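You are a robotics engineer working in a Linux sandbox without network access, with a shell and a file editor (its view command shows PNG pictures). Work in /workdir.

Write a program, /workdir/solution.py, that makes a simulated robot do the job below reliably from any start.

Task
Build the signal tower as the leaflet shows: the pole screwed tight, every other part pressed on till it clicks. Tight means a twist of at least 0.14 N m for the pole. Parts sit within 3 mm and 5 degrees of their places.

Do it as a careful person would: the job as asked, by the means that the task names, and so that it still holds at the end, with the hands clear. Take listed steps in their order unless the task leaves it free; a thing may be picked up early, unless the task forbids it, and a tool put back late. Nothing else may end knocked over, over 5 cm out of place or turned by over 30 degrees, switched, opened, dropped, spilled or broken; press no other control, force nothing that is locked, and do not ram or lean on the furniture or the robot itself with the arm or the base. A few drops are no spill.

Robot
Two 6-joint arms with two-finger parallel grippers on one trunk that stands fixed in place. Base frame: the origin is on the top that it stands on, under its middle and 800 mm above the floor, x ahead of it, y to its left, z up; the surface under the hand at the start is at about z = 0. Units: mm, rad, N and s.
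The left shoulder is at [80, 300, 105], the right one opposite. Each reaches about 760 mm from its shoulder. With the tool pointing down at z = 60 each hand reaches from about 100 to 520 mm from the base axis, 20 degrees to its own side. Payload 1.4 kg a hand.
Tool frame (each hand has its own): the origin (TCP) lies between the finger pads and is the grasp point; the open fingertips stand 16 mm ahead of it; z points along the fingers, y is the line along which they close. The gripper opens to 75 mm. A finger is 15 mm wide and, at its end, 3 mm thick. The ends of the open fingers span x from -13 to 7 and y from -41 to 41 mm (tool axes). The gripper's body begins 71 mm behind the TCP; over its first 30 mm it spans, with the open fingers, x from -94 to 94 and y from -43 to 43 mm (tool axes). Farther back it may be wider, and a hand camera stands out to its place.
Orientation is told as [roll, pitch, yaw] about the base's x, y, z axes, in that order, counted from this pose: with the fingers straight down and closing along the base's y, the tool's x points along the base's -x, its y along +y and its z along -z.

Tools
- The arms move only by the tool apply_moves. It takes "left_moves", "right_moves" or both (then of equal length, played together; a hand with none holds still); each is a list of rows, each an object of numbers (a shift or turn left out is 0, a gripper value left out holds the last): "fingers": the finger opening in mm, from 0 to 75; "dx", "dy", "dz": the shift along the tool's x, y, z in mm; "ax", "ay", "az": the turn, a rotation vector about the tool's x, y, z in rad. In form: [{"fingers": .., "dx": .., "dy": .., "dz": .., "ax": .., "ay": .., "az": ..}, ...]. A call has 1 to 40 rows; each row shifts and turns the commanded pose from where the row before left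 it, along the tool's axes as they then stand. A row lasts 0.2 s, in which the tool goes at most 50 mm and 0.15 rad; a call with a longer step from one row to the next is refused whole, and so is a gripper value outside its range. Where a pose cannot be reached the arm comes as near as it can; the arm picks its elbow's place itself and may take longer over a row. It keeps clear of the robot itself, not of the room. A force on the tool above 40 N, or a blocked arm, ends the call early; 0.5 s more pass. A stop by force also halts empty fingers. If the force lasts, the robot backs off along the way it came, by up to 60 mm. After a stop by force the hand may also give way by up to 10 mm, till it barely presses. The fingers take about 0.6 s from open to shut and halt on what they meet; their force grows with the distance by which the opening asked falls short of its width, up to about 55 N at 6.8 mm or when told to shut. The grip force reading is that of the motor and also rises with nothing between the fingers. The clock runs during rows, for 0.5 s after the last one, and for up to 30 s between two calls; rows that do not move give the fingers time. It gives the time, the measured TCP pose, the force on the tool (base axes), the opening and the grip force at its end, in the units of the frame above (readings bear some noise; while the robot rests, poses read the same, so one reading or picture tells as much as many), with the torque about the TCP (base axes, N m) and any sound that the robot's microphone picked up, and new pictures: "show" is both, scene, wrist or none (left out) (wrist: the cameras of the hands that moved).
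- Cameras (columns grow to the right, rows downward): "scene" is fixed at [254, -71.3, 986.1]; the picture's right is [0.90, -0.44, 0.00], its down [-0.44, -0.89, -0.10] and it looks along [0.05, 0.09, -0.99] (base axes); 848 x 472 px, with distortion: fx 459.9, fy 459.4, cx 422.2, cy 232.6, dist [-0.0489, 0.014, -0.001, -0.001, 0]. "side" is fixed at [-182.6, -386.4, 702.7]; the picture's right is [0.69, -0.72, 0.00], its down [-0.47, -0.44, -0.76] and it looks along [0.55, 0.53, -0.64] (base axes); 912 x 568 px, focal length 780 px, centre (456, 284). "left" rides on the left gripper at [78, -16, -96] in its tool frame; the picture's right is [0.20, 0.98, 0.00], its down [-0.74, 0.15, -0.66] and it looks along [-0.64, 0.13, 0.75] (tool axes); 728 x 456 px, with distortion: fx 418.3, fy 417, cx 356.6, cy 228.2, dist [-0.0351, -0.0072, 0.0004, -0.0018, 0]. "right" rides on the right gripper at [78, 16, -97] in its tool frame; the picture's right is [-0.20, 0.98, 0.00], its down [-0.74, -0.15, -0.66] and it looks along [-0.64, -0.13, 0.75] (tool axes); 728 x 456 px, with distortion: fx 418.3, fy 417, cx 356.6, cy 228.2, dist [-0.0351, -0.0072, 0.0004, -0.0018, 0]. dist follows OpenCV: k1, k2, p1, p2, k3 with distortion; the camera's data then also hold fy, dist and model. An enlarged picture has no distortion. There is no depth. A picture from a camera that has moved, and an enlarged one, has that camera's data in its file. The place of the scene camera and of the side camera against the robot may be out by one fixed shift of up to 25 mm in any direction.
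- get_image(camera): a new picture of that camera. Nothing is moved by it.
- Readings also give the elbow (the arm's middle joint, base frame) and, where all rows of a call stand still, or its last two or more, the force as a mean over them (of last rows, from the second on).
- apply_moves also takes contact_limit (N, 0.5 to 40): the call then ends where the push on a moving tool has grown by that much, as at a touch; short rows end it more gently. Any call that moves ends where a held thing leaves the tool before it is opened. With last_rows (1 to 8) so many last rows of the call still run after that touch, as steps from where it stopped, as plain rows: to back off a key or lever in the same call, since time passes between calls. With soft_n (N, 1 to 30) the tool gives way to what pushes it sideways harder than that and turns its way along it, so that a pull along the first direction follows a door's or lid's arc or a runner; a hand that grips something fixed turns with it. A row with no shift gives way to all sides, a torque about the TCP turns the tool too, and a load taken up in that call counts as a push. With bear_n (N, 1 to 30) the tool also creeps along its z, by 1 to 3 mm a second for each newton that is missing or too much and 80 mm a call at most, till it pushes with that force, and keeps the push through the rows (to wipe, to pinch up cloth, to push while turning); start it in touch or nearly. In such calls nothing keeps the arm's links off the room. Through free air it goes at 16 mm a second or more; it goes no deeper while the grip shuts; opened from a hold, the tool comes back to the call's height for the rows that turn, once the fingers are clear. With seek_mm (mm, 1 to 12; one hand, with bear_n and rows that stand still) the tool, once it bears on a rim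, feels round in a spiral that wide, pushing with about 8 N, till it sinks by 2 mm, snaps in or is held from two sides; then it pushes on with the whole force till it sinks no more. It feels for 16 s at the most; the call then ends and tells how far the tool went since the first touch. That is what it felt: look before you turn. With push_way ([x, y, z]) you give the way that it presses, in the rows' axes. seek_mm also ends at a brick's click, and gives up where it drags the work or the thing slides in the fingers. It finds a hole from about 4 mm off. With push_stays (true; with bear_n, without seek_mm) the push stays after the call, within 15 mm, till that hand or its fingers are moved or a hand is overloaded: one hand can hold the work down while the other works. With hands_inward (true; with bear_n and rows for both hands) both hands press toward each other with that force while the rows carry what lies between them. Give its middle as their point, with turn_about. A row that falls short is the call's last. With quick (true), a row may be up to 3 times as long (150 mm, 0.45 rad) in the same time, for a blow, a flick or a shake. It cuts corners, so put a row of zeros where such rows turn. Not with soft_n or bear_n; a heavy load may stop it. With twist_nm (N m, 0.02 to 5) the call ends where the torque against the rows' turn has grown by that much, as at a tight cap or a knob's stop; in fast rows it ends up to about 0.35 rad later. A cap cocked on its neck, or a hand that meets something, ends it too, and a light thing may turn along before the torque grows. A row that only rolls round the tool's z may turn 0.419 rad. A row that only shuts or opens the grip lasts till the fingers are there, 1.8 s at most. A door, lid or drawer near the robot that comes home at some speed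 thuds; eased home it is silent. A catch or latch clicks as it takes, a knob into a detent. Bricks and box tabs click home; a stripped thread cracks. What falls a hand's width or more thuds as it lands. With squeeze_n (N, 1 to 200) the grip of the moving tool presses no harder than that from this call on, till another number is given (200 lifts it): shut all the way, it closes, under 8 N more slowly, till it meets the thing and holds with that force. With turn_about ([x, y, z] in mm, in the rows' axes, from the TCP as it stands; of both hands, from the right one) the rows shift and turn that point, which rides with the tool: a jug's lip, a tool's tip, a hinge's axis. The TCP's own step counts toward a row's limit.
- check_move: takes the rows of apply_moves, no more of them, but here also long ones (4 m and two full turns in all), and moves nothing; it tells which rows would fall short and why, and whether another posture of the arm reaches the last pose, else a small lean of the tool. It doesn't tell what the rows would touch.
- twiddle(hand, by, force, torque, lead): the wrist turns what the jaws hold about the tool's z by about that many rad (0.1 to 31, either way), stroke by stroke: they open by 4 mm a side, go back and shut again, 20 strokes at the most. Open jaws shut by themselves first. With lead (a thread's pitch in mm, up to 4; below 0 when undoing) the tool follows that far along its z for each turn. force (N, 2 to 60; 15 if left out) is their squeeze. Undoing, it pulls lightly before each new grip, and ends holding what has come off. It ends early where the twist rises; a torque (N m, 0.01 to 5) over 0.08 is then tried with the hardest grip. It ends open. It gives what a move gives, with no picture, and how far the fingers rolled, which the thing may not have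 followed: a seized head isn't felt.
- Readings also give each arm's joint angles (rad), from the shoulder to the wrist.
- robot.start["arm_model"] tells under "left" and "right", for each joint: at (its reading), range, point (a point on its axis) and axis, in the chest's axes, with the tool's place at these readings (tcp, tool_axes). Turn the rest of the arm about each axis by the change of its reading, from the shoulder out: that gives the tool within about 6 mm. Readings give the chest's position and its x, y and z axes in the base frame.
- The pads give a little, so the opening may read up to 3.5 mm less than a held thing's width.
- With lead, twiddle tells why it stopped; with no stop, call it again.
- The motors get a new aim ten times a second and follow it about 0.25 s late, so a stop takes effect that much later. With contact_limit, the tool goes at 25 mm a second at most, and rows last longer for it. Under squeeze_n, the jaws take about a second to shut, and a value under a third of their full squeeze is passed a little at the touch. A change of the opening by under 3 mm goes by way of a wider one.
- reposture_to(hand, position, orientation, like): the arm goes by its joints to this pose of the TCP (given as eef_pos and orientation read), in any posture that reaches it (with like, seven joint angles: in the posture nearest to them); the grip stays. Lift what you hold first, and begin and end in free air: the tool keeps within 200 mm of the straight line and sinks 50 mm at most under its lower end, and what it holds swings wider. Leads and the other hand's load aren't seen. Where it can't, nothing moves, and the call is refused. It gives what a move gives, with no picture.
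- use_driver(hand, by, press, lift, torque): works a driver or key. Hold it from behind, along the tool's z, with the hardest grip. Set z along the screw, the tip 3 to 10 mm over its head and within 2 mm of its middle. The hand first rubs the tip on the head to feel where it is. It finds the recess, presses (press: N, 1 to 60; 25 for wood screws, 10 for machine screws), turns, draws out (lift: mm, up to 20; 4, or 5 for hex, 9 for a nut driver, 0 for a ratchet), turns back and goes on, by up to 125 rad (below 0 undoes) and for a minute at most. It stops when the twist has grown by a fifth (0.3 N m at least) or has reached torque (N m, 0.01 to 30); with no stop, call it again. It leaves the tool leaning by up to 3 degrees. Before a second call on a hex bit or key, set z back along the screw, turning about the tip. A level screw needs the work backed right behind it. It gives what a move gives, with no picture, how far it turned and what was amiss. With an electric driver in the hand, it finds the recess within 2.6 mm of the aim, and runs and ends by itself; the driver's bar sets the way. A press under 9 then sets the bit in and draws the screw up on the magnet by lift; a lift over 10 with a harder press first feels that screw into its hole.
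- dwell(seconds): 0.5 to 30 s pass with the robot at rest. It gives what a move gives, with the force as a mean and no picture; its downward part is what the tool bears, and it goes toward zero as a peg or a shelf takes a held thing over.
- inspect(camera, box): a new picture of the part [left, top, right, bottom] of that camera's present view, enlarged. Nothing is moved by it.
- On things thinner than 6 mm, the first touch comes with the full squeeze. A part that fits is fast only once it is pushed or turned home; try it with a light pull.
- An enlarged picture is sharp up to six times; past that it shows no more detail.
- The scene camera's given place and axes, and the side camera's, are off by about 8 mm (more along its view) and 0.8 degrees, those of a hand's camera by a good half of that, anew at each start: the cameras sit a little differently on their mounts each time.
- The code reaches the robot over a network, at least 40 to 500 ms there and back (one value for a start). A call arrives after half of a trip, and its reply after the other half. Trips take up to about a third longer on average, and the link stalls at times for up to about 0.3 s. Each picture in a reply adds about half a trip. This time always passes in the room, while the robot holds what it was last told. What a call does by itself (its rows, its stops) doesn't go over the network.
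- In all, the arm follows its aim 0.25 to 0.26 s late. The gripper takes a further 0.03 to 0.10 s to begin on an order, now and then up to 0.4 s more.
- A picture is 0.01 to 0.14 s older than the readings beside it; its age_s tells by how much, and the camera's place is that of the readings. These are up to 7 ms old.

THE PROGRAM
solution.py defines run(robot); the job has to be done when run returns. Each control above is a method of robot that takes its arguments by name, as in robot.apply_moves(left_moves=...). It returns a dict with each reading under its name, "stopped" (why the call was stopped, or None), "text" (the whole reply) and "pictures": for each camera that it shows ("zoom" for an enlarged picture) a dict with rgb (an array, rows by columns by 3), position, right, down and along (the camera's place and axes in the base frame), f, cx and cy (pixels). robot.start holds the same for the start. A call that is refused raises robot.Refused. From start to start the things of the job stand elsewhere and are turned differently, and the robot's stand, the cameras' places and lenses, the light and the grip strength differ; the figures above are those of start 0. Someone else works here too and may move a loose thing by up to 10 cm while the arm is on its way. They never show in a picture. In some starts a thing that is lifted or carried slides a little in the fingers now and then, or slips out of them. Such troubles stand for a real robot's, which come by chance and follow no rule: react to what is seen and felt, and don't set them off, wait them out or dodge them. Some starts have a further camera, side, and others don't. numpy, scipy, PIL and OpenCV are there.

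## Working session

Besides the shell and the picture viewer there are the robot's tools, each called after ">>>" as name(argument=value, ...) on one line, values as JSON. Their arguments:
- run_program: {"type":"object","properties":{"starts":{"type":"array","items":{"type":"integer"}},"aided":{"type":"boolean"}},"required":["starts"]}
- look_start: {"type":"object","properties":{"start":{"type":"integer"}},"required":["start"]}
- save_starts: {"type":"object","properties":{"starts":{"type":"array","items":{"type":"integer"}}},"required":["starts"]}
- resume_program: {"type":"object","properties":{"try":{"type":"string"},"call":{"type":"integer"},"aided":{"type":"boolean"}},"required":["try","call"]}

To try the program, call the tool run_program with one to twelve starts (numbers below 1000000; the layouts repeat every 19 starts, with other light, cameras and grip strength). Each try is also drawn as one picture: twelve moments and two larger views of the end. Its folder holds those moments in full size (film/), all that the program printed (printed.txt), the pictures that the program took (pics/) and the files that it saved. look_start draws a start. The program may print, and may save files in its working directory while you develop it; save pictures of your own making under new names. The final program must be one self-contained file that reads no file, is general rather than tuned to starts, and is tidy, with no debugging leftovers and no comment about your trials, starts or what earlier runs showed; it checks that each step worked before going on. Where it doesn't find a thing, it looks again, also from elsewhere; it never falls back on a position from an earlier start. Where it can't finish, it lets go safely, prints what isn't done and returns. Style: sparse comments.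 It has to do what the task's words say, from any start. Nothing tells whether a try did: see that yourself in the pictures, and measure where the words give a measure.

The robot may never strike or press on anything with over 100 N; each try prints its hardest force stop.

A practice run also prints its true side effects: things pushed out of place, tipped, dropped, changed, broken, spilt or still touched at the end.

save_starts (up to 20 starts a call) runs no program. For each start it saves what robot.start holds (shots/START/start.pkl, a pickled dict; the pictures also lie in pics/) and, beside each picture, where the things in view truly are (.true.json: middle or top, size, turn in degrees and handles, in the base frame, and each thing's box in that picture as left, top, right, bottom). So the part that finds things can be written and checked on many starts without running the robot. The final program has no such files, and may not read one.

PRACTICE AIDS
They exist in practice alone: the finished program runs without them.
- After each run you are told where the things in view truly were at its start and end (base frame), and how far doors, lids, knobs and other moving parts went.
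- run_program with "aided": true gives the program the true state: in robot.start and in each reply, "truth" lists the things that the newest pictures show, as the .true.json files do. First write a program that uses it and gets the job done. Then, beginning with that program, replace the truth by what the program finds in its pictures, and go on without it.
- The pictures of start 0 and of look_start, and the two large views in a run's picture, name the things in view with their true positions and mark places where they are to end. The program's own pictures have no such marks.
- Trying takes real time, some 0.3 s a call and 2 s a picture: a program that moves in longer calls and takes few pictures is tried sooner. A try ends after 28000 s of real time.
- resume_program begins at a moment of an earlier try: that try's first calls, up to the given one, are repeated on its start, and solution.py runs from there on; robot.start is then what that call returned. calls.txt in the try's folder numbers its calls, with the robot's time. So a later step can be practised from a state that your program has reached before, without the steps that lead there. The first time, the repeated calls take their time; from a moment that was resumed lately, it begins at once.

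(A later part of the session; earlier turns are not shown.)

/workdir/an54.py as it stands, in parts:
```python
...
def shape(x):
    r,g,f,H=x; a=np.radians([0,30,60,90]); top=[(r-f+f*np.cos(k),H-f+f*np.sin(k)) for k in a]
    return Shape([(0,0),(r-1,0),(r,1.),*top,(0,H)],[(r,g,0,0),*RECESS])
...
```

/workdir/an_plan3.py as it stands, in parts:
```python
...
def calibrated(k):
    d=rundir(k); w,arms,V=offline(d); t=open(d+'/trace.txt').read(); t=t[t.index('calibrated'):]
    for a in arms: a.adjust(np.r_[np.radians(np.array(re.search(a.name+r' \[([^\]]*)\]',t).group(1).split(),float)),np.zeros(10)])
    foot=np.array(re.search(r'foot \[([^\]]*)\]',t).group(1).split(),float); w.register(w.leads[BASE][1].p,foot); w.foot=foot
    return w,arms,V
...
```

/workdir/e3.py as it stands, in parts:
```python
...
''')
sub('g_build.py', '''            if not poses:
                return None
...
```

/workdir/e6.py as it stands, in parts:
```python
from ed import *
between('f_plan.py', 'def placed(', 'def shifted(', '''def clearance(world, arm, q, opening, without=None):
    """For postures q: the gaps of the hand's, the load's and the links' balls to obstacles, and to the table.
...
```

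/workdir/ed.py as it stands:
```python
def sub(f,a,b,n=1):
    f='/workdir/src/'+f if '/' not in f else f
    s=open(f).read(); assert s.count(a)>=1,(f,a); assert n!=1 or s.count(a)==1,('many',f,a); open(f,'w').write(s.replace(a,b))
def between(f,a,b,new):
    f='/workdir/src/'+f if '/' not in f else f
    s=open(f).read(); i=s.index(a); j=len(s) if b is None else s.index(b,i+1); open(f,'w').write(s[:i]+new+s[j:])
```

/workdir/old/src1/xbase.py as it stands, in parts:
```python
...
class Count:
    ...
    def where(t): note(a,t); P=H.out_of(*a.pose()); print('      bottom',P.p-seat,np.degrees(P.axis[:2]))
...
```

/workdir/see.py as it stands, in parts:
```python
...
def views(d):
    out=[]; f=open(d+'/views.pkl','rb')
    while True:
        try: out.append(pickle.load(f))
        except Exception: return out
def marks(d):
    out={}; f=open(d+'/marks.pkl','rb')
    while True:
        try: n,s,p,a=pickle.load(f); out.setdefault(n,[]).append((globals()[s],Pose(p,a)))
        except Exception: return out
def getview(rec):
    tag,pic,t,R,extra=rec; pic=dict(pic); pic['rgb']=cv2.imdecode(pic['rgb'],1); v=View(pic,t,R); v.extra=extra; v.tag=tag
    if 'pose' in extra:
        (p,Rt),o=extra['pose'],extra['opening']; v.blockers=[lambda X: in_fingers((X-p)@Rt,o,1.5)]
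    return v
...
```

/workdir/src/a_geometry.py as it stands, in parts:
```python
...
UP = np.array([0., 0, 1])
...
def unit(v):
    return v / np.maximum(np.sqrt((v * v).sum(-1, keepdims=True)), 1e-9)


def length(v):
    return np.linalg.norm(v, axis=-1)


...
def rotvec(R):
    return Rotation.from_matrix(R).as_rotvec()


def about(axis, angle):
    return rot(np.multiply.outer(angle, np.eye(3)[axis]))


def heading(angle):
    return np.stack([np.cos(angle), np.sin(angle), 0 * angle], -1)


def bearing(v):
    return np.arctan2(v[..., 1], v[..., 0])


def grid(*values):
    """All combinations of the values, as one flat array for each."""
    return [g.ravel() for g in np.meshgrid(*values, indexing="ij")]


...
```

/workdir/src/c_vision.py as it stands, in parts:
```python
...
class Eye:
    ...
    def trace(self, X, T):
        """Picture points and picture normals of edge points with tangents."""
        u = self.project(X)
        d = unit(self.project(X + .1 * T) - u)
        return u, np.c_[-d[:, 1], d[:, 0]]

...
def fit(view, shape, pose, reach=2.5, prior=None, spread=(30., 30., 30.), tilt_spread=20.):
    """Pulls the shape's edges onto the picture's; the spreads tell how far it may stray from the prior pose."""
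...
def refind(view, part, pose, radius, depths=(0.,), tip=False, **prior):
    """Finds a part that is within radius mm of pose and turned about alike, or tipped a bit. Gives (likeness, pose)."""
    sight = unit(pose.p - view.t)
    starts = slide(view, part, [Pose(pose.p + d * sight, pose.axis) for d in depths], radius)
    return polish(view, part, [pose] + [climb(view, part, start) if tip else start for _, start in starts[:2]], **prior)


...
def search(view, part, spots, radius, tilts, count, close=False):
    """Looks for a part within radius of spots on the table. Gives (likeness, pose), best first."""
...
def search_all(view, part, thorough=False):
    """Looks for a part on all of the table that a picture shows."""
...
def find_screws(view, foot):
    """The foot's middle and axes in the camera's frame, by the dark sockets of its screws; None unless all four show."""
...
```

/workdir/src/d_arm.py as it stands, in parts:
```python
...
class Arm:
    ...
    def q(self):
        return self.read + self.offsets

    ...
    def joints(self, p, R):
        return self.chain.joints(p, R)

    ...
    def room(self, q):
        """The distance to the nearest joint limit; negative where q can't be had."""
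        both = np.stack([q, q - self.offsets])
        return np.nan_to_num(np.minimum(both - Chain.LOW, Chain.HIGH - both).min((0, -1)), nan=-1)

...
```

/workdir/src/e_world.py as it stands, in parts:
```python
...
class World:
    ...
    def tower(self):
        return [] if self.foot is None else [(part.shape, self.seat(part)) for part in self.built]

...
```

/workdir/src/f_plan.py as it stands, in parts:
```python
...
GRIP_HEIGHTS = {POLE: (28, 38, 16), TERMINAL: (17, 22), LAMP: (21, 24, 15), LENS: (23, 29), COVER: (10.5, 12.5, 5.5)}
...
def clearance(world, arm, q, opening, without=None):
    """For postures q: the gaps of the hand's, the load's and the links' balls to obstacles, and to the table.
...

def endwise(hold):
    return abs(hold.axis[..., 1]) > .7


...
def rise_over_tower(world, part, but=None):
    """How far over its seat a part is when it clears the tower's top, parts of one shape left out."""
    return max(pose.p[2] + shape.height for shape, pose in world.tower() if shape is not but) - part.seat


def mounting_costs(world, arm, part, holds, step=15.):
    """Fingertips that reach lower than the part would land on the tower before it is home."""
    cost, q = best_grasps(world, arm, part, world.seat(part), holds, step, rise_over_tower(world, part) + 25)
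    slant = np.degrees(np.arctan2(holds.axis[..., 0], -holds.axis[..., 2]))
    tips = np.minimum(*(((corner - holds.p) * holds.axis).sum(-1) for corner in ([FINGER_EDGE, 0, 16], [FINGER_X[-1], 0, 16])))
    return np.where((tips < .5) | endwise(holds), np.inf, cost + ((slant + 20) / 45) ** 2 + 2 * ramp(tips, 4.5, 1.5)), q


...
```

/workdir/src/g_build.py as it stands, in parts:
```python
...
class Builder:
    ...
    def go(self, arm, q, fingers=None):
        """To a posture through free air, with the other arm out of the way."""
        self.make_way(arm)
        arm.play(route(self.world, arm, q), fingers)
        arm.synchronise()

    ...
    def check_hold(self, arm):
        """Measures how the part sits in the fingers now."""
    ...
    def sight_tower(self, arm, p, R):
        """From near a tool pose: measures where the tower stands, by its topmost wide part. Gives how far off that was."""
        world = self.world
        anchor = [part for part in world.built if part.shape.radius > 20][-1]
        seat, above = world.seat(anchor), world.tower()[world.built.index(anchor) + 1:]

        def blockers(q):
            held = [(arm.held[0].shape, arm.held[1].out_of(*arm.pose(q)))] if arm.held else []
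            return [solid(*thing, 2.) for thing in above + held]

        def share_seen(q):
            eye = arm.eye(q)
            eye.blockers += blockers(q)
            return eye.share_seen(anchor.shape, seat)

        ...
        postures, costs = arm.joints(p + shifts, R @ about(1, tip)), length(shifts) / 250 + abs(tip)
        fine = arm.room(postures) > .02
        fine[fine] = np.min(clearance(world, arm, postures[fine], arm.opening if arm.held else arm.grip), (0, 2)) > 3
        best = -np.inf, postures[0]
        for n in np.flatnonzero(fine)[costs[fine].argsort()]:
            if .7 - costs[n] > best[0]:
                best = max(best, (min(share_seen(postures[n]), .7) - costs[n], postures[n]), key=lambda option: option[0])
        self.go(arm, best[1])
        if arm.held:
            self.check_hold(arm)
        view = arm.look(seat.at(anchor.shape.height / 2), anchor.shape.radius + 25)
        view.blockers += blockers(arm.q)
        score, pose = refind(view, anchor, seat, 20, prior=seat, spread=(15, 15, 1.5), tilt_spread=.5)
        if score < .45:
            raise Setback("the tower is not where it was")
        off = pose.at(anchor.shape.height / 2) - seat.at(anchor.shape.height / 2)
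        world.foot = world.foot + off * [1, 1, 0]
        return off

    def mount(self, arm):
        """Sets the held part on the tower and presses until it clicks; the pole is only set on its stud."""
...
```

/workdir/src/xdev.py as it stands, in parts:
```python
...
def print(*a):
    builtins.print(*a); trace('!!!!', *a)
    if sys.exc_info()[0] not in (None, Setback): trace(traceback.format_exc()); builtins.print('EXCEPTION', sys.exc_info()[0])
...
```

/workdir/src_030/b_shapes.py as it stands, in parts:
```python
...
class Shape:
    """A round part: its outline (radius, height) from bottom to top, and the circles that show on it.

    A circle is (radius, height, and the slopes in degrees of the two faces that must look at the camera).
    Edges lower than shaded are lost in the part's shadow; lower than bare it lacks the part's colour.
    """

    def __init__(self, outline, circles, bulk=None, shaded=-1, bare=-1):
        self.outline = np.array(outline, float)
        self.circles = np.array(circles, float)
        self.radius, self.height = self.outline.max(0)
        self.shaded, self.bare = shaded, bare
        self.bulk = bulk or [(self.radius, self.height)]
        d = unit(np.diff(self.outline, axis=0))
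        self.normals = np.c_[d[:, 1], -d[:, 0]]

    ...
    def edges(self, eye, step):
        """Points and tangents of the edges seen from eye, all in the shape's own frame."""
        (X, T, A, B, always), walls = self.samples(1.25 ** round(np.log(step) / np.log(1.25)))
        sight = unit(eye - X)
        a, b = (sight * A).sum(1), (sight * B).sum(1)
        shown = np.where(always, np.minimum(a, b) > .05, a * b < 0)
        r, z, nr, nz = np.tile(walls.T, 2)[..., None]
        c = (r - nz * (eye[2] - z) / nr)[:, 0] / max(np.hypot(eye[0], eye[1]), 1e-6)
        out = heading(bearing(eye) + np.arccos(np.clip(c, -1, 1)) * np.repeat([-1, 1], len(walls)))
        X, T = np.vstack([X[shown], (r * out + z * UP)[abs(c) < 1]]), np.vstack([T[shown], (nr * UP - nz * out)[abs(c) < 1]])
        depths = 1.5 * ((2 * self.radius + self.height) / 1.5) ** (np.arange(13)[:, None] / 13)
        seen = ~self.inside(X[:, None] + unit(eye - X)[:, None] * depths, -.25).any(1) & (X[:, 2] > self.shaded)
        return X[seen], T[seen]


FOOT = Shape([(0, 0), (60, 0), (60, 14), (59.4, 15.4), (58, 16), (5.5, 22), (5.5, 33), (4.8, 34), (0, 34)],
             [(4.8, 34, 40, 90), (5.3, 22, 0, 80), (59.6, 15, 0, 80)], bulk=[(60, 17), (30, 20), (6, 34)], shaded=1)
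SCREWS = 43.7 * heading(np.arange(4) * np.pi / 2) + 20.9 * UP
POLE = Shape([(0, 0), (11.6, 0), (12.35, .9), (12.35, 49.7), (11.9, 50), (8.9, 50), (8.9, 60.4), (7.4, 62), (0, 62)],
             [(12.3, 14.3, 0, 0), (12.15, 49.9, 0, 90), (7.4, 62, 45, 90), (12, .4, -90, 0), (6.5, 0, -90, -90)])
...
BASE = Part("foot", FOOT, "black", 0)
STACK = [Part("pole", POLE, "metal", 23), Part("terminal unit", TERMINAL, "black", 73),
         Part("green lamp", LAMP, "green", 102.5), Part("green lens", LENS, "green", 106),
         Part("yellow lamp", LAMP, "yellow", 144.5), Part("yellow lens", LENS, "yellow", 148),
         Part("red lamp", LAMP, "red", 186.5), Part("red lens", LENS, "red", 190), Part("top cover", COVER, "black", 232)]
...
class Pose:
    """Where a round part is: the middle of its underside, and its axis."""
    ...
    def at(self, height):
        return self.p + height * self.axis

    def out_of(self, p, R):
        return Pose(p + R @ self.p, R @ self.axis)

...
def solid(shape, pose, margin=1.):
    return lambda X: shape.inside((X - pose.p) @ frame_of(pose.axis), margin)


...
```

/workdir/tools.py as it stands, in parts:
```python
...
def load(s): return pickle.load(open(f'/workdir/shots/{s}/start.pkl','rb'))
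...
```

```bash
cd /workdir && export OMP_NUM_THREADS=1 OPENBLAS_NUM_THREADS=1 && ls runs | tr '\n' ' ' && cat off.py && cat > an_foot.py <<'EOF'
from see import *
import re
# collect sight_tower views whose anchor is the foot
out=[]
for d in sorted(glob.glob('runs/02[5-9]_*')+glob.glob('runs/03*_*')):
    try: V=views(d); M=marks(d); t=open(d+'/trace.txt').read()
    except Exception: continue
    m=re.search(r'calibrated \S+ foot \[([^\]]*)\] truth \(array\(\[([^\]]*)\]',t)
    if not m: continue
    foot=np.array(m.group(1).split(),float)
    for n,rec in enumerate(V):
        if rec[0].startswith('sight_tower') and n in M and M[n][0][0] is FOOT:
            out.append((d,n,rec,foot,M[n][0][1].p,M[n][0][1].axis))
print(len(out)); pickle.dump(out,open('footviews.pkl','wb'))
EOF
python an_foot.py
```

```text
002_start0 003_start11 004_start9 005_start3 006_start11 007_start0 008_start0 009_start0 010_start0 011_start0 012_start0 014_start1 014_start15 014_start4 014_start9 015_start0 015_start10 015_start11 015_start12 015_start2 015_start3 015_start5 015_start6 015_start7 015_start8 016_start13 016_start14 016_start16 016_start17 016_start18 017_start0 017_start11 017_start6 018_start0 019_start1 019_start10 019_start2 019_start3 019_start4 019_start5 019_start6 019_start7 019_start8 019_start9 020_start0 021_start7 022_start10 022_start11 022_start12 022_start13 022_start14 022_start15 022_start16 022_start17 022_start18 022_start5 022_start8 022_start9 023_start16 024_start16 025_start10 025_start11 025_start12 025_start13 025_start15 025_start16 025_start17 025_start18 025_start9 026_start16 027_start1 027_start10 027_start16 027_start2 027_start4 027_start5 027_start6 027_start8 027_start9 028_start16 029_start16 030_start38 030_start41 030_start45 030_start49 030_start50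 030_start52 030_start54 031_start39 031_start42 031_start44 031_start47 031_start48 031_start53 031_start55 from see import *
def offline(d, n=0):
    s=int(d.split('start')[1])
    class Rb: start=load(s%19)
    arms=[Arm(Rb,'left'),Arm(Rb,'right')]; w=World(arms)
    V=views(d); v=getview(V[n]); w.update(v,STACK)
    return w,arms,V
def slant(h): return round(float(np.degrees(np.arctan2(h.axis[0], -h.axis[2]))), 1)
def show_plan(w,arms,part,pose):
    try: arm,hold,q,st=plan_grasp(w,arms,part,pose,[])
    except Setback as e: print(part.name,e); return
    print(part.name, pose.at(part.shape.height/2).round(), round(pose.tilt), arm.name,'slant',slant(hold),hold.p,'q',np.degrees(q).round(),'pick',best_grasps(w,arm,part,pose,hold)[0],'mount',mounting_costs(w,arm,part,hold)[0],st and ('staging',st.p,st.axis))
    return arm,hold,q,st
95
```

```bash
cd /workdir && export OMP_NUM_THREADS=1 OPENBLAS_NUM_THREADS=1 && cat > an_foot2.py <<'EOF'
from see import *
D=pickle.load(open('footviews.pkl','rb'))
mode=sys.argv[1]
import see,lib
if mode=='C': FOOT.shaded=-1
rng=np.random.default_rng(0); res=[]
for d,n,rec,foot,p,ax in D:
    v=getview(rec); e=rec[4]; bl=[]
    if e['held']:
        part=[q for q in STACK if q.name==e['held'][0]][0]; bl.append((part.shape,Pose(*e['held'][1:]).out_of(*e['pose'])))
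    if not e['held'] or e['held'][0]!='pole': bl.append((POLE,Pose(foot+23*UP,UP)))
    v.blockers+=[solid(*b,2.) for b in bl]
    row=[]
    for pert in (0*UP, 8*heading(rng.uniform(0,6.28))):
        seat=Pose(foot+pert,UP)
        s,pose=refind(v,BASE,seat,20,prior=seat,spread=(15,15,1.5),tilt_spread=.5)
        off=pose.at(17)-(foot+17*UP); L=about(2,bearing(v.t-foot))
        row.append((s,*(off@L)))
    res.append(row); row=np.array(row)
    if length(row[:,1:3]).max()>4 or row[:,0].min()<.7: print(d,n,e['held'] and e['held'][0],row.ravel().round(2))
res=np.array(res); pickle.dump(res,open(f'foot_{mode}.pkl','wb'))
good=length(res[...,1:3])<4; print(mode,'good',good.sum(0),'mean',res[good].mean(0),'std',res[good].std(0))
EOF
(python an_foot2.py A > foot_A.txt 2>&1 &) ; time python an_foot2.py C; sleep 20; cat foot_A.txt
```

```text
runs/025_start15 48 terminal unit [ 0.92 -5.44 -0.31 -0.1   0.92 -5.47 -0.31 -0.13]
runs/025_start16 39 pole [ 0.75 -4.36  0.5   2.36  0.75 -4.42  0.51  2.36]
runs/025_start18 35 pole [ 0.91 -4.09 -1.11  0.41  0.91 -4.1  -1.11  0.41]
runs/025_start18 43 terminal unit [ 0.96 -5.66 -0.33  0.37  0.96 -5.66 -0.33  0.37]
runs/027_start1 43 terminal unit [ 0.97 -3.88  1.26  0.17  0.97 -3.88  1.26  0.17]
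runs/027_start10 41 None [ 0.95 -4.18  0.96  0.65  0.95 -4.19  0.96  0.64]
runs/027_start10 47 terminal unit [ 0.91 -5.38  0.34 -0.75  0.91 -5.35  0.35 -0.71]
runs/027_start16 62 pole [ 0.79 -4.24  0.34  2.37  0.79 -4.26  0.36  2.37]
runs/027_start2 37 None [ 0.94 -4.11  0.68  0.88  0.94 -4.12  0.69  0.88]
runs/027_start2 43 terminal unit [ 0.93 -4.58  0.52 -0.29  0.93 -4.57  0.54 -0.27]
runs/027_start8 37 pole [ 0.9  -4.48 -0.87  0.52  0.9  -4.47 -0.87  0.53]
runs/027_start8 45 terminal unit [ 0.94 -4.1   0.14  0.57  0.94 -4.09  0.14  0.57]
runs/030_start38 37 None [ 0.92 -4.13  1.2   0.25  0.92 -4.13  1.19  0.27]
runs/030_start38 48 terminal unit [ 0.9  -5.96  0.28 -0.57  0.9  -5.97  0.28 -0.58]
runs/030_start52 35 pole [ 0.87 -4.17 -1.14  1.1   0.87 -4.18 -1.15  1.09]
runs/031_start39 43 terminal unit [ 0.94 -4.17 -0.17  0.06  0.94 -4.18 -0.17  0.04]
runs/031_start44 68 terminal unit [ 0.95 -6.01 -0.88  0.52  0.95 -6.01 -0.88  0.53]
runs/031_start47 48 None [ 0.97 -4.39  1.51  0.09  0.97 -4.39  1.51  0.09]
runs/031_start48 48 None [ 0.96 -3.85  1.66 -0.37  0.96 -3.84  1.67 -0.36]
runs/031_start48 59 terminal unit [ 0.93 -5.52  0.6  -0.51  0.93 -5.52  0.6  -0.52]
runs/031_start48 61 terminal unit [ 0.92 -6.55  0.35 -0.33  0.92 -6.57  0.34 -0.35]
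runs/031_start48 67 terminal unit [ 0.95 -5.7   0.94 -0.43  0.95 -5.72  0.94 -0.45]
runs/031_start48 69 terminal unit [ 0.94 -4.92 -0.96 -0.46  0.94 -4.93 -0.96 -0.48]
runs/031_start53 47 terminal unit [ 0.93 -5.4   0.53 -0.14  0.92 -5.54  0.47 -0.33]
C good [71 71] mean [ 0.94 -2.24 -0.09  0.03] std [0.04 1.23 0.83 0.73]
runs/025_start15 48 terminal unit [ 0.64  5.12 -2.77  0.2   0.9  -5.48 -0.48 -0.5 ]
runs/025_start16 39 pole [ 0.75 -4.42  0.52  2.36  0.75 -4.41  0.52  2.35]
runs/025_start17 43 terminal unit [ 0.95 -2.84  0.2  -0.42  0.73  4.18  1.32 -0.25]
runs/025_start18 35 pole [ 0.91 -4.11 -1.1   0.41  0.9  -4.12 -1.1   0.41]
runs/025_start18 43 terminal unit [ 0.94 -6.37 -0.88 -1.05  0.94 -6.36 -0.88 -1.06]
runs/027_start1 43 terminal unit [ 0.96 -4.32  1.32 -0.07  0.96 -4.33  1.31 -0.08]
runs/027_start10 41 None [ 0.95 -4.13  1.05  0.67  0.94 -4.14  1.06  0.66]
runs/027_start10 47 terminal unit [ 0.9  -5.43  0.18 -1.04  0.9  -5.46  0.2  -1.06]
runs/027_start16 62 pole [ 0.78 -4.15  0.3   2.39  0.78 -4.17  0.33  2.38]
runs/027_start16 65 None [ 0.93 -4.    0.37 -0.33  0.93 -4.01  0.39 -0.36]
runs/027_start2 43 terminal unit [ 0.9  -4.52  0.38 -0.48  0.61  5.44 -1.54  0.34]
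runs/027_start6 43 terminal unit [ 0.93 -2.79 -0.76  0.18  0.77  4.56 -0.99 -0.12]
runs/027_start8 37 pole [ 0.9  -4.48 -0.87  0.52  0.9  -4.47 -0.87  0.53]
runs/027_start8 45 terminal unit [ 0.92 -3.97  0.16  0.57  0.93 -4.02  0.14  0.57]
runs/027_start9 38 None [ 0.95 -4.04  0.85  0.57  0.95 -4.07  0.83  0.54]
runs/030_start38 37 None [ 0.92 -4.21  1.39  0.03  0.92 -4.21  1.38  0.04]
runs/030_start38 48 terminal unit [ 0.89 -5.96  0.15 -0.78  0.89 -5.99  0.17 -0.81]
runs/030_start52 35 pole [ 0.87 -4.17 -1.14  1.1   0.87 -4.18 -1.15  1.09]
runs/031_start44 68 terminal unit [ 0.94 -5.86 -0.93  0.56  0.94 -5.84 -0.95  0.59]
runs/031_start47 48 None [ 0.96 -4.57  1.44 -0.1   0.95 -4.56  1.44 -0.1 ]
runs/031_start48 48 None [ 0.94 -3.68  1.79 -0.28  0.94 -3.68  1.79 -0.27]
runs/031_start48 59 terminal unit [ 0.89 -4.66  0.77 -0.07  0.9  -4.68  0.77 -0.05]
runs/031_start48 61 terminal unit [ 0.9  -6.44  0.18 -0.54  0.9  -6.43  0.18 -0.53]
runs/031_start48 67 terminal unit [ 0.93 -5.62  0.88 -0.49  0.93 -5.67  0.9  -0.54]
runs/031_start48 69 terminal unit [ 0.91 -4.7  -0.98 -0.49  0.91 -4.72 -0.96 -0.52]
runs/031_start53 47 terminal unit [ 0.91 -5.86  0.22 -1.03  0.91 -5.87  0.21 -1.05]
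A good [72 69] mean [ 0.93 -1.89 -0.09  0.04] std [0.05 1.56 0.83 0.76]
real	2m4.606s
user	2m1.730s
sys	0m0.561s
```

```bash
cd /workdir && grep -h "HOME terminal" runs/02[5-9]*/trace.txt runs/03*/trace.txt | cut -c1-150; echo; grep -h "HOME pole" runs/02[5-9]*/trace.txt runs/03*/trace.txt | cut -c1-110 | awk '{print $5}' | sort -n | uniq -c | tr '\n' ' '; for p in lamp lens cover; do echo; echo $p; grep -h "HOME .* $p" runs/02[5-9]*/trace.txt runs/03*/trace.txt | awk '{print $6}' | sort -n | uniq -c | tr '\n' ' '; done
```

```text
  HOME terminal unit left calls 4 latched True off [-0.8  1.1  1.2] slant -9.8 q [-45.  22.  84.  65.   0.  -1.]
  HOME terminal unit left calls 3 latched True off [-0.5  0.8  1.3] slant -9.8 q [-26.  21.  86.  64.   0.   1.]
  HOME terminal unit left calls 2 latched True off [-0.8 -0.6  2. ] slant -10.0 q [-46.  18.  88.  63.   0.   1.]
  HOME terminal unit left calls 2 latched True off [-3.2  0.3  2.7] slant -21.5 q [-40.  30.  73.  56.   0.   0.]
  HOME terminal unit left calls 2 latched True off [-1.7 -0.   1.8] slant -10.0 q [-57.   9.  99.  62.   0.   1.]
  HOME terminal unit left calls 9 latched True off [-3.   0.8  1.3] slant -10.1 q [-50.  18.  89.  63.   0.   0.]
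  HOME terminal unit left calls 8 latched True off [-3.4 -1.3  2.3] slant -10.0 q [-44.  -1. 110.  60.  -0.  -1.]
  HOME terminal unit right calls 2 latched True off [-0.5  0.3  0.9] slant -9.9 q [55. 24. 80. 66. -0.  0.]
  HOME terminal unit left calls 2 latched True off [-1.5 -0.7  1.5] slant -20.1 q [-40.  24.  82.  54.  -0.  -0.]
  HOME terminal unit left calls 5 latched True off [0.3 0.5 0.6] slant -9.7 q [-57.  10.  99.  62.   1.   2.]
  HOME terminal unit left calls 3 latched True off [-1.2  1.   0.6] slant -20.6 q [-30.  30.  73.  57.   0.   0.]
  HOME terminal unit left calls 4 latched True off [ 0.4  1.6 -0.2] slant -9.6 q [-30.  16.  92.  63.   0.   0.]
  HOME terminal unit left calls 2 latched True off [ 1.3  0.3 -0.2] slant -10.2 q [-52.   0. 110.  60.   1.   2.]
  HOME terminal unit left calls 2 latched True off [-0.3  0.7  1.3] slant -10.2 q [-59.  22.  84.  65.  -0.  -1.]
  HOME terminal unit left calls 3 latched True off [-0.2  0.7 -0.1] slant -9.6 q [-55.   7. 102.  61.   0.   0.]
  HOME terminal unit left calls 3 latched True off [-0.5  1.   0.4] slant -20.2 q [-50.  11.  99.  50.   0.  -0.]
  HOME terminal unit left calls 2 latched True off [-1.6  0.9  1.9] slant -20.4 q [-29.  22.  84.  54.  -1.  -1.]
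  HOME terminal unit left calls 3 latched True off [ 1.1  0.7 -0.7] slant 40.3 q [-34.  20. 103.  62. -40.  82.]
  HOME terminal unit left calls 12 latched True off [-0.3  0.8  0.1] slant -10.2 q [-44.  11.  97.  61.  -0.  -1.]
  HOME terminal unit left calls 2 latched True off [-0.3  0.3  1.2] slant -9.9 q [-44.  21.  85.  64.   0.  -0.]
  HOME terminal unit left calls 3 latched True off [-0.   0.5  0.3] slant -9.8 q [-27.  20.  86.  64.   0.   2.]
  HOME terminal unit left calls 3 latched True off [0.8 0.7 0.5] slant -10.3 q [-52.  19.  87.  63.   0.   2.]
  HOME terminal unit left calls 3 latched True off [-0.3  1.5  0.1] slant -9.7 q [-56.  10. 100.  61.   0.   1.]
  HOME terminal unit left calls 3 latched True off [-0.8  0.8  0.1] slant -20.2 q [-53.  10.  99.  50.  -1.  -2.]
  HOME terminal unit left calls 3 latched True off [0.3 2.3 0. ] slant -10.5 q [-30.  15.  92.  62.   0.   0.]
  HOME terminal unit right calls 3 latched True off [-2.4 -0.1 -0.5] slant -20.1 q [ 58.   3. 107.  50.   1.   2.]
  HOME terminal unit left calls 4 latched True off [-0.6  2.  -0.3] slant -19.9 q [-50.  11.  99.  51.   0.  -0.]
  HOME terminal unit left calls 54 latched False off [-1.7 -1.3 11.1] slant -20.3 q [-40.  20.  85.  54.   0.  -0.]
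  HOME terminal unit left calls 54 latched False off [-2.3 -0.  10.8] slant -20.1 q [-40.  20.  85.  54.  -0.  -0.]
  HOME terminal unit right calls 54 latched False off [-1.1 -0.2  8.3] slant -20.1 q [45. 30. 71. 58.  0.  0.]
  HOME terminal unit right calls 15 latched True off [-1.9 -1.9 -0.7] slant -16.0 q [45. 39. 59. 67.  0.  0.]
  HOME terminal unit left calls 3 latched True off [-2.5  0.3  1.4] slant -20.5 q [-41.  31.  71.  57.   0.   1.]
  HOME terminal unit right calls 3 latched True off [-0.7 -0.9 -1.4] slant 50.2 q [ 29.  27.  99.  55.  50. -89.]

     23 3       7 6       2 54 
lamp
     33 2      50 3       2 6       3 9       1 10 
lens
     19 2      63 3       3 4       1 6       1 9       1 10       1 84 
cover
      3 2      11 3       3 5       2 6       4 7       2 8       8 54       1 97 
```

```bash
cd /workdir && grep "HOME" runs/02[5-9]*/trace.txt runs/03*/trace.txt | grep -v "terminal" | awk '{for(i=1;i<=NF;i++) if($i=="calls" && $(i+1)>6) print}' | sed 's/runs\///; s/.trace.txt://' | cut -c1-170; echo; grep -h "HOME top" runs/027*/trace.txt runs/03*/trace.txt | cut -c1-150
```

```text
025_start12  HOME pole left calls 54 latched False off [-1.   0.7 15.1] slant -19.7 q [-27.  11. 104.  44.   0.   2.]
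025_start12  HOME pole left calls 54 latched False off [-0.8  0.2 14.8] slant -19.7 q [-27.  11. 104.  44.   1.   2.]
025_start18  HOME top cover left calls 7 latched True off [ -2.   -1.5 -10.3] slant -40.8 q [-43. -23.  99.  65.  -2.  -2.]
027_start4  HOME top cover left calls 7 latched True off [ 3.8 -0.3 -0.3] slant -39.0 q [-30.  -6.  87.  61.  -0.  -0.]
027_start5  HOME yellow lamp left calls 9 latched True off [-2.3 -0.5  0.6] slant -71.5 q [-84. -35. 140.  29.  62.  40.]
027_start5  HOME top cover left calls 8 latched True off [ 3.8  0.9 -0.5] slant -40.5 q [-53. -22.  99.  63.   2.   2.]
027_start6  HOME top cover right calls 7 latched True off [2.9 0.4 0.4] slant -40.2 q [ 56. -11.  90.  60.   2.   2.]
027_start8  HOME top cover left calls 8 latched True off [ 2.7 -0.  -0.9] slant -39.8 q [-54. -15.  93.  62.  -1.  -0.]
030_start41  HOME red lens right calls 9 latched True off [-3.9  2.5 -0.2] slant -60.5 q [ 57. -25. 122.  23.  -1.  -1.]
030_start41  HOME top cover right calls 54 latched False off [ 3.  -0.3 10.7] slant -50.3 q [ 56. -17. 101.  44.  -1.  -1.]
030_start41  HOME top cover right calls 97 latched False off [-1.1 -1.8  1.1] slant -41.9 q [56. -9. 89. 58. -1. -1.]
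030_start41  HOME top cover right calls 54 latched False off [ 1.3 -0.4  6.2] slant -41.6 q [56. -7. 87. 57. -1. -1.]
030_start41  HOME top cover right calls 54 latched False off [ 1.4 -0.7  6.3] slant -42.5 q [56. -9. 89. 55. -1. -1.]
030_start41  HOME top cover right calls 54 latched False off [1.9 0.2 6.3] slant -42.4 q [56. -8. 88. 56. -1. -1.]
030_start41  HOME top cover right calls 54 latched False off [0.9 2.1 6.6] slant -43.2 q [57. -9. 90. 55. -1. -1.]
030_start41  HOME top cover left calls 54 latched False off [ 0.7 -0.8  7.1] slant -40.4 q [-57.  -5.  84.  58.   1.   2.]
030_start41  HOME top cover left calls 54 latched False off [ 2.5 -1.   7.3] slant -40.8 q [-57.  -5.  85.  57.   1.   2.]
030_start41  HOME top cover right calls 54 latched False off [ 1.4 -0.4  5.6] slant -41.2 q [56. -8. 88. 58. -1. -1.]
030_start49  HOME yellow lamp left calls 9 latched True off [-2.1 -0.8  0.5] slant -70.5 q [-56. -23. 138.  -3.  29.  11.]
030_start52  HOME yellow lens right calls 10 latched True off [-5.2  2.5 -2.1] slant -69.3 q [ 42. -19. 133.   1.  31.  13.]
031_start42  HOME top cover left calls 7 latched True off [ 1.5  1.2 -0.7] slant -39.5 q [-30.  -6.  87.  61.   0.  -0.]
031_start47  HOME green lens right calls 84 latched False off [-4.2 -3.8 -1. ] slant 48.4 q [ 32.  19. 100.  60.  49. -92.]
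031_start48  HOME green lamp left calls 9 latched True off [-1.7 -3.3 -0.7] slant -71.4 q [-39.  -9. 142. -24.  -1.  -0.]
031_start55  HOME yellow lamp left calls 10 latched True off [-2.4 -1.  -0.5] slant -80.0 q [-72. -24. 146. -16.  51.  13.]

  HOME top cover left calls 6 latched True off [3.7 0.9 0.5] slant -41.4 q [-52.  -5.  86.  57.  -1.  -2.]
  HOME top cover left calls 3 latched True off [ 2.   0.7 -0.9] slant -40.2 q [-39.   9.  71.  59.  -0.  -1.]
  HOME top cover left calls 3 latched True off [ 2.1 -0.7 -0.4] slant -39.4 q [-30.  16.  62.  62.   0.   0.]
  HOME top cover left calls 7 latched True off [ 3.8 -0.3 -0.3] slant -39.0 q [-30.  -6.  87.  61.  -0.  -0.]
  HOME top cover left calls 8 latched True off [ 3.8  0.9 -0.5] slant -40.5 q [-53. -22.  99.  63.   2.   2.]
  HOME top cover right calls 7 latched True off [2.9 0.4 0.4] slant -40.2 q [ 56. -11.  90.  60.   2.   2.]
  HOME top cover left calls 8 latched True off [ 2.7 -0.  -0.9] slant -39.8 q [-54. -15.  93.  62.  -1.  -0.]
  HOME top cover right calls 3 latched True off [1.5 0.2 0.5] slant -41.0 q [54.  0. 81. 58.  1.  1.]
  HOME top cover left calls 3 latched True off [-0.3  0.6  0.3] slant -39.1 q [-29.  10.  69.  62.  -1.  -1.]
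  HOME top cover right calls 54 latched False off [ 3.  -0.3 10.7] slant -50.3 q [ 56. -17. 101.  44.  -1.  -1.]
  HOME top cover right calls 97 latched False off [-1.1 -1.8  1.1] slant -41.9 q [56. -9. 89. 58. -1. -1.]
  HOME top cover right calls 54 latched False off [ 1.3 -0.4  6.2] slant -41.6 q [56. -7. 87. 57. -1. -1.]
  HOME top cover right calls 54 latched False off [ 1.4 -0.7  6.3] slant -42.5 q [56. -9. 89. 55. -1. -1.]
  HOME top cover right calls 54 latched False off [1.9 0.2 6.3] slant -42.4 q [56. -8. 88. 56. -1. -1.]
  HOME top cover right calls 54 latched False off [0.9 2.1 6.6] slant -43.2 q [57. -9. 90. 55. -1. -1.]
  HOME top cover left calls 54 latched False off [ 0.7 -0.8  7.1] slant -40.4 q [-57.  -5.  84.  58.   1.   2.]
  HOME top cover left calls 54 latched False off [ 2.5 -1.   7.3] slant -40.8 q [-57.  -5.  85.  57.   1.   2.]
  HOME top cover right calls 54 latched False off [ 1.4 -0.4  5.6] slant -41.2 q [56. -8. 88. 58. -1. -1.]
  HOME top cover right calls 3 latched True off [ 1.2  0.1 -0.7] slant -39.8 q [58. 14. 67. 60.  1.  2.]
  HOME top cover left calls 2 latched True off [-0.3 -0.6  0.6] slant -40.2 q [-43.  -2.  83.  59.  -1.  -1.]
  HOME top cover right calls 2 latched True off [-0.7  0.3  0.7] slant -40.0 q [65.  0. 80. 60.  0.  0.]
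  HOME top cover left calls 2 latched True off [-0.3  0.1  0.7] slant -40.5 q [-52.  -4.  85.  59.  -2.  -2.]
  HOME top cover left calls 7 latched True off [ 1.5  1.2 -0.7] slant -39.5 q [-30.  -6.  87.  61.   0.  -0.]
  HOME top cover right calls 3 latched True off [-1.4  0.8 -0.4] slant -41.1 q [ 56. -11.  91.  60.   3.   3.]
  HOME top cover left calls 3 latched True off [-0.5  0.   0.7] slant -69.4 q [-50. -27. 123.  15.  -0.  -1.]
  HOME top cover left calls 3 latched True off [-0.3 -0.3  0.8] slant -88.8 q [-39. -18. 136. -27.  -1.  -0.]
  HOME top cover right calls 3 latched True off [ 0.1 -0.1 -1.3] slant -41.1 q [43. 14. 66. 59.  2.  2.]
  HOME top cover left calls 5 latched True off [-0.7 -2.2 -3.3] slant -40.0 q [-50.  -6.  86.  60.  -0.   0.]
```

```bash
cd /workdir && export OMP_NUM_THREADS=1 OPENBLAS_NUM_THREADS=1 && cat > an_foot3.py <<'EOF'
from see import *
import re
half=int(sys.argv[1])
ds=sorted(glob.glob('runs/027_*')+glob.glob('runs/03*_*')+glob.glob('runs/025_*'))[half::2]
for d in ds:
    V=views(d); M=marks(d); v=getview(V[0]); tr=V[0][4]['truth'].get('tower foot'); out=[]
    for sh in (1,-1):
        FOOT.shaded=sh
        r=search_all(v,BASE); out.append((r[0][0],*r[0][1].p[:2], max([s for s,p in r if length(p.p-r[0][1].p)>30],default=0)))
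    t=open(d+'/trace.txt').read()
    foot=np.array(re.search(r'calibrated \S+ foot \[([^\]]*)\]',t).group(1).split(),float)
    tour=[n for n,rec in enumerate(V) if rec[0].startswith('tour') and n in M][:14:2]; sc=[]
    for n in tour:
        v=getview(V[n]); z=getview(V[n+1]); row=[]
        for sh in (1,-1):
            FOOT.shaded=sh
            s,pose=refind(v,BASE,Pose(foot+[8,-6,0],UP),85,(-20,-10,0,10,20),reach=4); row+=[s,find_screws(z,fit(z,FOOT,pose)) is not None]
        sc.append(row)
    sc=np.array(sc,float)
    print(d[5:],np.round(out,2).ravel(),'tour min',sc.min(0)[[0,2]],'found',sc.sum(0)[[1,3]],len(sc),flush=True)
EOF
(python an_foot3.py 0 > f0.txt 2>&1 &) ; time python an_foot3.py 1; sleep 15; cat f0.txt
```

```text
025_start11 [  0.99 313.08  44.14   0.26   1.   313.11  44.14   0.31] tour min [0.88 0.86] found [7. 7.] 7
025_start13 [  0.97 321.96  63.15   0.3    0.99 321.94  63.14   0.35] tour min [0.89 0.9 ] found [7. 7.] 7
025_start16 [  0.98 214.54  44.74   0.32   0.99 213.9   43.99   0.36] tour min [0.9  0.89] found [7. 7.] 7
025_start18 [  0.98 246.68 124.67   0.34   0.99 248.65 127.     0.34] tour min [0.89 0.91] found [7. 7.] 7
027_start1 [  0.96 258.92  -3.89   0.28   1.   263.38  -5.16   0.33] tour min [0.83 0.81] found [7. 7.] 7
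027_start16 [  0.98 214.54  44.73   0.32   0.99 213.9   43.99   0.36] tour min [0.9  0.88] found [7. 7.] 7
027_start4 [  0.97 339.63 138.06   0.3    0.99 340.64 138.72   0.36] tour min [0.87 0.88] found [7. 7.] 7
027_start6 [  0.99 221.38 -20.46   0.33   1.   221.17 -20.47   0.37] tour min [0.89 0.91] found [7. 7.] 7
027_start9 [  0.99 280.56   2.57   0.3    1.   283.68   1.38   0.33] tour min [0.86 0.88] found [7. 7.] 7
030_start41 [  0.97 250.08 -22.16   0.31   0.99 250.63 -21.97   0.36] tour min [0.88 0.9 ] found [7. 7.] 7
030_start49 [  0.97 298.    10.82   0.29   0.94 297.39  10.78   0.34] tour min [0.86 0.86] found [7. 7.] 7
030_start52 [  0.93 280.14  17.31   0.33   0.92 282.41  17.97   0.34] tour min [0.86 0.87] found [7. 7.] 7
031_start39 [  0.96 284.21  14.65   0.35   0.93 283.33  14.33   0.38] tour min [0.78 0.73] found [7. 7.] 7
031_start44 [  1.01 241.2  -15.41   0.3    1.01 242.36 -15.21   0.38] tour min [0.88 0.9 ] found [7. 7.] 7
031_start48 [  0.98 389.38  50.37   0.42   1.   390.38  50.65   0.39] tour min [0.82 0.85] found [5. 5.] 7
031_start55 [  0.98 298.15  31.7    0.27   0.93 297.15  32.24   0.32] tour min [0.86 0.88] found [7. 7.] 7
025_start10 [  0.98 377.02  40.12   0.34   1.   376.28  39.68   0.34] tour min [0.86 0.89] found [7. 7.] 7
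025_start12 [  0.9  371.38 126.84   0.35   0.99 374.36 129.23   0.33] tour min [0.87 0.86] found [7. 7.] 7
025_start15 [  0.96 366.38  23.58   0.26   0.89 364.66  25.59   0.31] tour min [0.88 0.89] found [7. 7.] 7
025_start17 [  0.93 274.03   9.64   0.34   0.9  279.89  10.36   0.39] tour min [0.87 0.9 ] found [7. 7.] 7
025_start9 [  0.99 280.62   2.56   0.28   1.   283.68   1.38   0.33] tour min [0.87 0.89] found [7. 7.] 7
027_start10 [  0.98 377.02  40.12   0.34   1.   376.28  39.68   0.33] tour min [0.87 0.89] found [7. 7.] 7
027_start2 [  0.97 471.67  63.96   0.29   0.98 472.03  64.12   0.33] tour min [0.88 0.86] found [7. 7.] 7
027_start5 [  0.99 222.93  51.55   0.35   0.98 222.82  51.34   0.3 ] tour min [0.83 0.93] found [6. 6.] 7
027_start8 [  0.96 256.56  44.82   0.29   0.99 259.66  48.85   0.36] tour min [0.9 0.9] found [7. 7.] 7
030_start38 [  0.96 427.56 103.73   0.29   0.98 427.71 103.79   0.33] tour min [0.87 0.89] found [7. 7.] 7
030_start45 [  0.98 280.01  77.73   0.28   1.   279.57  77.6    0.33] tour min [0.9  0.86] found [7. 7.] 7
030_start50 [  0.93 378.32 119.42   0.35   0.92 379.25 120.3    0.32] tour min [0.89 0.88] found [7. 7.] 7
030_start54 [  1.   232.64  22.45   0.31   0.94 231.2   23.18   0.38] tour min [0.77 0.86] found [6. 7.] 7
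031_start42 [  0.98 365.65 136.74   0.38   0.99 366.43 138.51   0.33] tour min [0.9 0.9] found [7. 7.] 7
031_start47 [  0.98 267.86  33.41   0.23   1.   267.83  33.44   0.24] tour min [0.78 0.9 ] found [6. 7.] 7
031_start53 [  0.89 378.9   28.     0.28   1.   383.65  26.84   0.33] tour min [0.88 0.9 ] found [7. 7.] 7
real	4m23.567s
user	4m6.500s
sys	0m1.753s
```

```bash
cd /workdir && export OMP_NUM_THREADS=1 OPENBLAS_NUM_THREADS=1 && cp -r src src_031 && cat > /tmp/e.py <<'EOF'
from ed import *
sub('b_shapes.py','''    Edges lower than shaded are lost in the part's shadow; lower than bare it lacks the part's colour.
''','''    Lower than bare it lacks the part's colour.
''')
sub('b_shapes.py','bulk=None, shaded=-1, bare=-1','bulk=None, bare=-1')
sub('b_shapes.py','''        self.shaded, self.bare = shaded, bare
        self.bulk = bulk or [(self.radius, self.height)]
''','''        self.bulk, self.bare = bulk or [(self.radius, self.height)], bare
''')
sub('b_shapes.py',' & (X[:, 2] > self.shaded)','')
sub('b_shapes.py',', shaded=1)',')')
sub('f_plan.py','''def endwise(hold):''','''def in_the_way(world, arm, q, anchor):
    """What may hide a part of the tower from a posture: the parts over it, and the hand's load."""
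    things = world.tower()[world.built.index(anchor) + 1:]
    if arm.held:
        things.append((arm.held[0].shape, arm.held[1].out_of(*arm.pose(q))))
    return [solid(*thing, 2.) for thing in things]


def lookout(world, arm, p, R, anchor, enough=.7):
    """The posture nearest to a tool pose from which the hand's camera sees enough of a part of the tower."""
    along, across, up, tip = grid((0, -30, 30, -60, 60, -90, 90), (0, -40, 40), (0, 20, -20, -40), (0, -.25, .25, -.5, .5))
    shifts = np.c_[along, across, up] @ [unit(np.cross(R[:, 1], UP)), R[:, 1], UP]
    postures, costs = arm.joints(p + shifts, R @ about(1, tip)), length(shifts) / 250 + abs(tip)
    fine = arm.room(postures) > .02
    gaps = np.min(clearance(world, arm, postures[fine], arm.opening if arm.held else arm.grip), (0, 2))
    fine[fine] = gaps > np.where(up[fine] < 0, 12, 3)
    merits = np.full(len(costs), -np.inf)
    for n in np.flatnonzero(fine)[costs[fine].argsort()]:
        if 2 * enough - costs[n] > merits.max():
            eye = arm.eye(postures[n])
            eye.blockers += in_the_way(world, arm, postures[n], anchor)
            merits[n] = 2 * min(eye.share_seen(anchor.shape, world.seat(anchor)), enough) - costs[n]
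    return postures[merits.argmax()]


def endwise(hold):''')
between('g_build.py','''        seat, above = world.seat(anchor)''','''        if arm.held:
            self.check_hold(arm)''','''        seat = world.seat(anchor)
        self.go(arm, lookout(world, arm, p, R, anchor))
''')
sub('g_build.py','view.blockers += blockers(arm.q)','view.blockers += in_the_way(world, arm, arm.q, anchor)')
sub('g_build.py','''        world.foot = world.foot + off * [1, 1, 0]
''','''        world.foot = world.foot + off * [1, 1, 0]
        if arm.pose()[0][2] < p[2] - 12:
            self.go(arm, arm.joints(p, R))
''')
EOF
cat ed.py; python /tmp/e.py; sed -n '/def sight_tower/,/def mount/p' src/g_build.py
cat > an_sight2.py <<'EOF'
from an_plan3 import *
import time
for k in sys.argv[1:]:
    w,arms,V=calibrated(k); w.leads={}; print(k,w.foot.round())
    for part in STACK:
        w.built=[BASE]+STACK[:STACK.index(part)]; anchor=[p for p in w.built if p.shape.radius>20][-1]; row=[]
        for sl in (40,0,-20,-40,-60,-80):
            ax=np.array([np.sin(np.radians(sl)),0,-np.cos(np.radians(sl))]); hold=Pose(np.array([0,0,5.])-GRIP_HEIGHTS[part.shape][0]*ax,ax)
            c=[mounting_costs(w,a,part,hold,5.) for a in arms]; i=int(np.argmin([x[0][0] for x in c])); arm=arms[i]
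            if c[i][0][0]>30: row.append(f'{sl}: --'); continue
            arm.held=part,hold; arm.opening=2*part.shape.radius
            p,R=arm.pose(c[i][1][0]); p=p+(rise_over_tower(w,part)+20)*UP
            t=time.time(); q=lookout(w,arm,p,R,anchor); t=time.time()-t; p2,R2=arm.pose(q)
            eye=arm.eye(q); eye.blockers+=in_the_way(w,arm,q,anchor)
            row.append(f'{sl}: {eye.share_seen(anchor.shape,w.seat(anchor)):.2f} {((p2-p)@np.array([unit(np.cross(R[:,1],UP)),R[:,1],UP]).T).round().astype(int)} {rotvec(R.T@R2)[1]:.2f}'); arm.held=None
        print('  ',part.name[:9].ljust(9),' | '.join(row))
EOF
python an_sight2.py 31_47 31_48
```

```text
def sub(f,a,b,n=1):
    f='/workdir/src/'+f if '/' not in f else f
    s=open(f).read(); assert s.count(a)>=1,(f,a); assert n!=1 or s.count(a)==1,('many',f,a); open(f,'w').write(s.replace(a,b))
def between(f,a,b,new):
    f='/workdir/src/'+f if '/' not in f else f
    s=open(f).read(); i=s.index(a); j=len(s) if b is None else s.index(b,i+1); open(f,'w').write(s[:i]+new+s[j:])
    def sight_tower(self, arm, p, R):
        """From near a tool pose: measures where the tower stands, by its topmost wide part. Gives how far off that was."""
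        world = self.world
        anchor = [part for part in world.built if part.shape.radius > 20][-1]
        seat = world.seat(anchor)
        self.go(arm, lookout(world, arm, p, R, anchor))
        if arm.held:
            self.check_hold(arm)
        view = arm.look(seat.at(anchor.shape.height / 2), anchor.shape.radius + 25)
        view.blockers += in_the_way(world, arm, arm.q, anchor)
        score, pose = refind(view, anchor, seat, 20, prior=seat, spread=(15, 15, 1.5), tilt_spread=.5)
        if score < .45:
            raise Setback("the tower is not where it was")
        off = pose.at(anchor.shape.height / 2) - seat.at(anchor.shape.height / 2)
        world.foot = world.foot + off * [1, 1, 0]
        if arm.pose()[0][2] < p[2] - 12:
            self.go(arm, arm.joints(p, R))
        return off

    def mount(self, arm):
31_47 [279.  17.   0.]
   pole      40: 0.83 [30  0  0] 0.00 | 0: 0.78 [-30 -40   0] 0.00 | -20: 0.78 [-30  40   0] -0.00 | -40: 0.81 [-30  40 -20] 0.00 | -60: -- | -80: --
   terminal  40: 0.41 [30  0  0] 0.00 | 0: 0.54 [ 0 40  0] 0.25 | -20: 0.63 [-60   0 -20] -0.00 | -40: 0.70 [-90  40 -20] -0.00 | -60: 0.62 [-90  40 -40] 0.00 | -80: --
   green lam 40: 0.80 [  0 -40   0] -0.00 | 0: -- | -20: 0.92 [0 0 0] 0.00 | -40: 0.69 [0 0 0] 0.00 | -60: 0.76 [-30   0   0] 0.00 | -80: 0.73 [ 0 40  0] -0.00
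   green len 40: 0.81 [ 60 -40   0] 0.00 | 0: -- | -20: 0.72 [-30  40  20] 0.00 | -40: 0.68 [-30  40 -20] -0.00 | -60: 0.74 [-60  40 -20] 0.00 | -80: 0.91 [-60  40 -40] -0.00
   yellow la 40: 0.81 [  0 -40   0] -0.00 | 0: -- | -20: 0.88 [0 0 0] -0.00 | -40: 0.79 [0 0 0] 0.00 | -60: 0.76 [0 0 0] -0.00 | -80: 0.60 [0 0 0] 0.00
   yellow le 40: 0.79 [ 60 -40   0] -0.00 | 0: -- | -20: 0.65 [ 0 40  0] -0.00 | -40: 0.57 [-30   0   0] -0.00 | -60: 0.70 [-60  40 -40] -0.00 | -80: 0.73 [-60 -40 -40] 0.00
   red lamp  40: 0.81 [  0 -40   0] 0.00 | 0: -- | -20: -- | -40: 0.79 [0 0 0] 0.00 | -60: 0.76 [0 0 0] 0.00 | -80: 0.60 [0 0 0] 0.00
   red lens  40: 0.73 [ 60 -40 -20] -0.00 | 0: -- | -20: -- | -40: 0.57 [-30   0   0] 0.00 | -60: 0.70 [-60  40 -40] 0.00 | -80: 0.73 [-60 -40 -40] -0.00
   top cover 40: -- | 0: -- | -20: -- | -40: -- | -60: -- | -80: 0.70 [-30 -40   0] -0.00
31_48 [387.  25.   0.]
   pole      40: 0.83 [30  0  0] 0.00 | 0: 0.70 [-30 -40   0] 0.00 | -20: 0.79 [-30 -40   0] 0.00 | -40: 0.83 [-30 -40 -20] -0.00 | -60: -- | -80: --
   terminal  40: 0.42 [30  0  0] -0.00 | 0: -- | -20: 0.64 [-60   0 -20] 0.00 | -40: 0.73 [-90 -40 -20] 0.00 | -60: 0.62 [-90  40 -40] -0.00 | -80: --
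   green lam 40: 0.79 [ 0 40  0] -0.00 | 0: -- | -20: 0.92 [0 0 0] 0.00 | -40: 0.71 [0 0 0] -0.00 | -60: 0.75 [-30   0   0] -0.00 | -80: 0.72 [ 0 40  0] 0.00
   green len 40: 0.82 [60 40  0] -0.00 | 0: -- | -20: 0.68 [-30   0  20] -0.00 | -40: 0.70 [-30 -40 -20] 0.00 | -60: 0.72 [-60  40 -20] 0.00 | -80: 0.70 [-60 -40 -40] -0.00
   yellow la 40: 0.68 [30  0  0] -0.00 | 0: -- | -20: 0.89 [0 0 0] 0.00 | -40: 0.80 [0 0 0] 0.00 | -60: 0.76 [0 0 0] 0.00 | -80: 0.61 [0 0 0] 0.00
   yellow le 40: 0.69 [-60   0 -20] -0.00 | 0: -- | -20: -- | -40: 0.62 [-30 -40   0] 0.00 | -60: 0.72 [-60  40 -40] -0.00 | -80: 0.72 [-60  40 -40] 0.00
   red lamp  40: 0.68 [30  0  0] -0.00 | 0: -- | -20: -- | -40: 0.80 [0 0 0] 0.00 | -60: 0.76 [0 0 0] 0.00 | -80: 0.61 [0 0 0] 0.00
   red lens  40: 0.68 [ 60 -40 -40] 0.00 | 0: -- | -20: -- | -40: 0.62 [-30 -40   0] 0.00 | -60: 0.72 [-60  40 -40] -0.00 | -80: 0.72 [-60  40 -40] -0.00
   top cover 40: -- | 0: -- | -20: -- | -40: -- | -60: -- | -80: 0.69 [-30  40   0] -0.00
```

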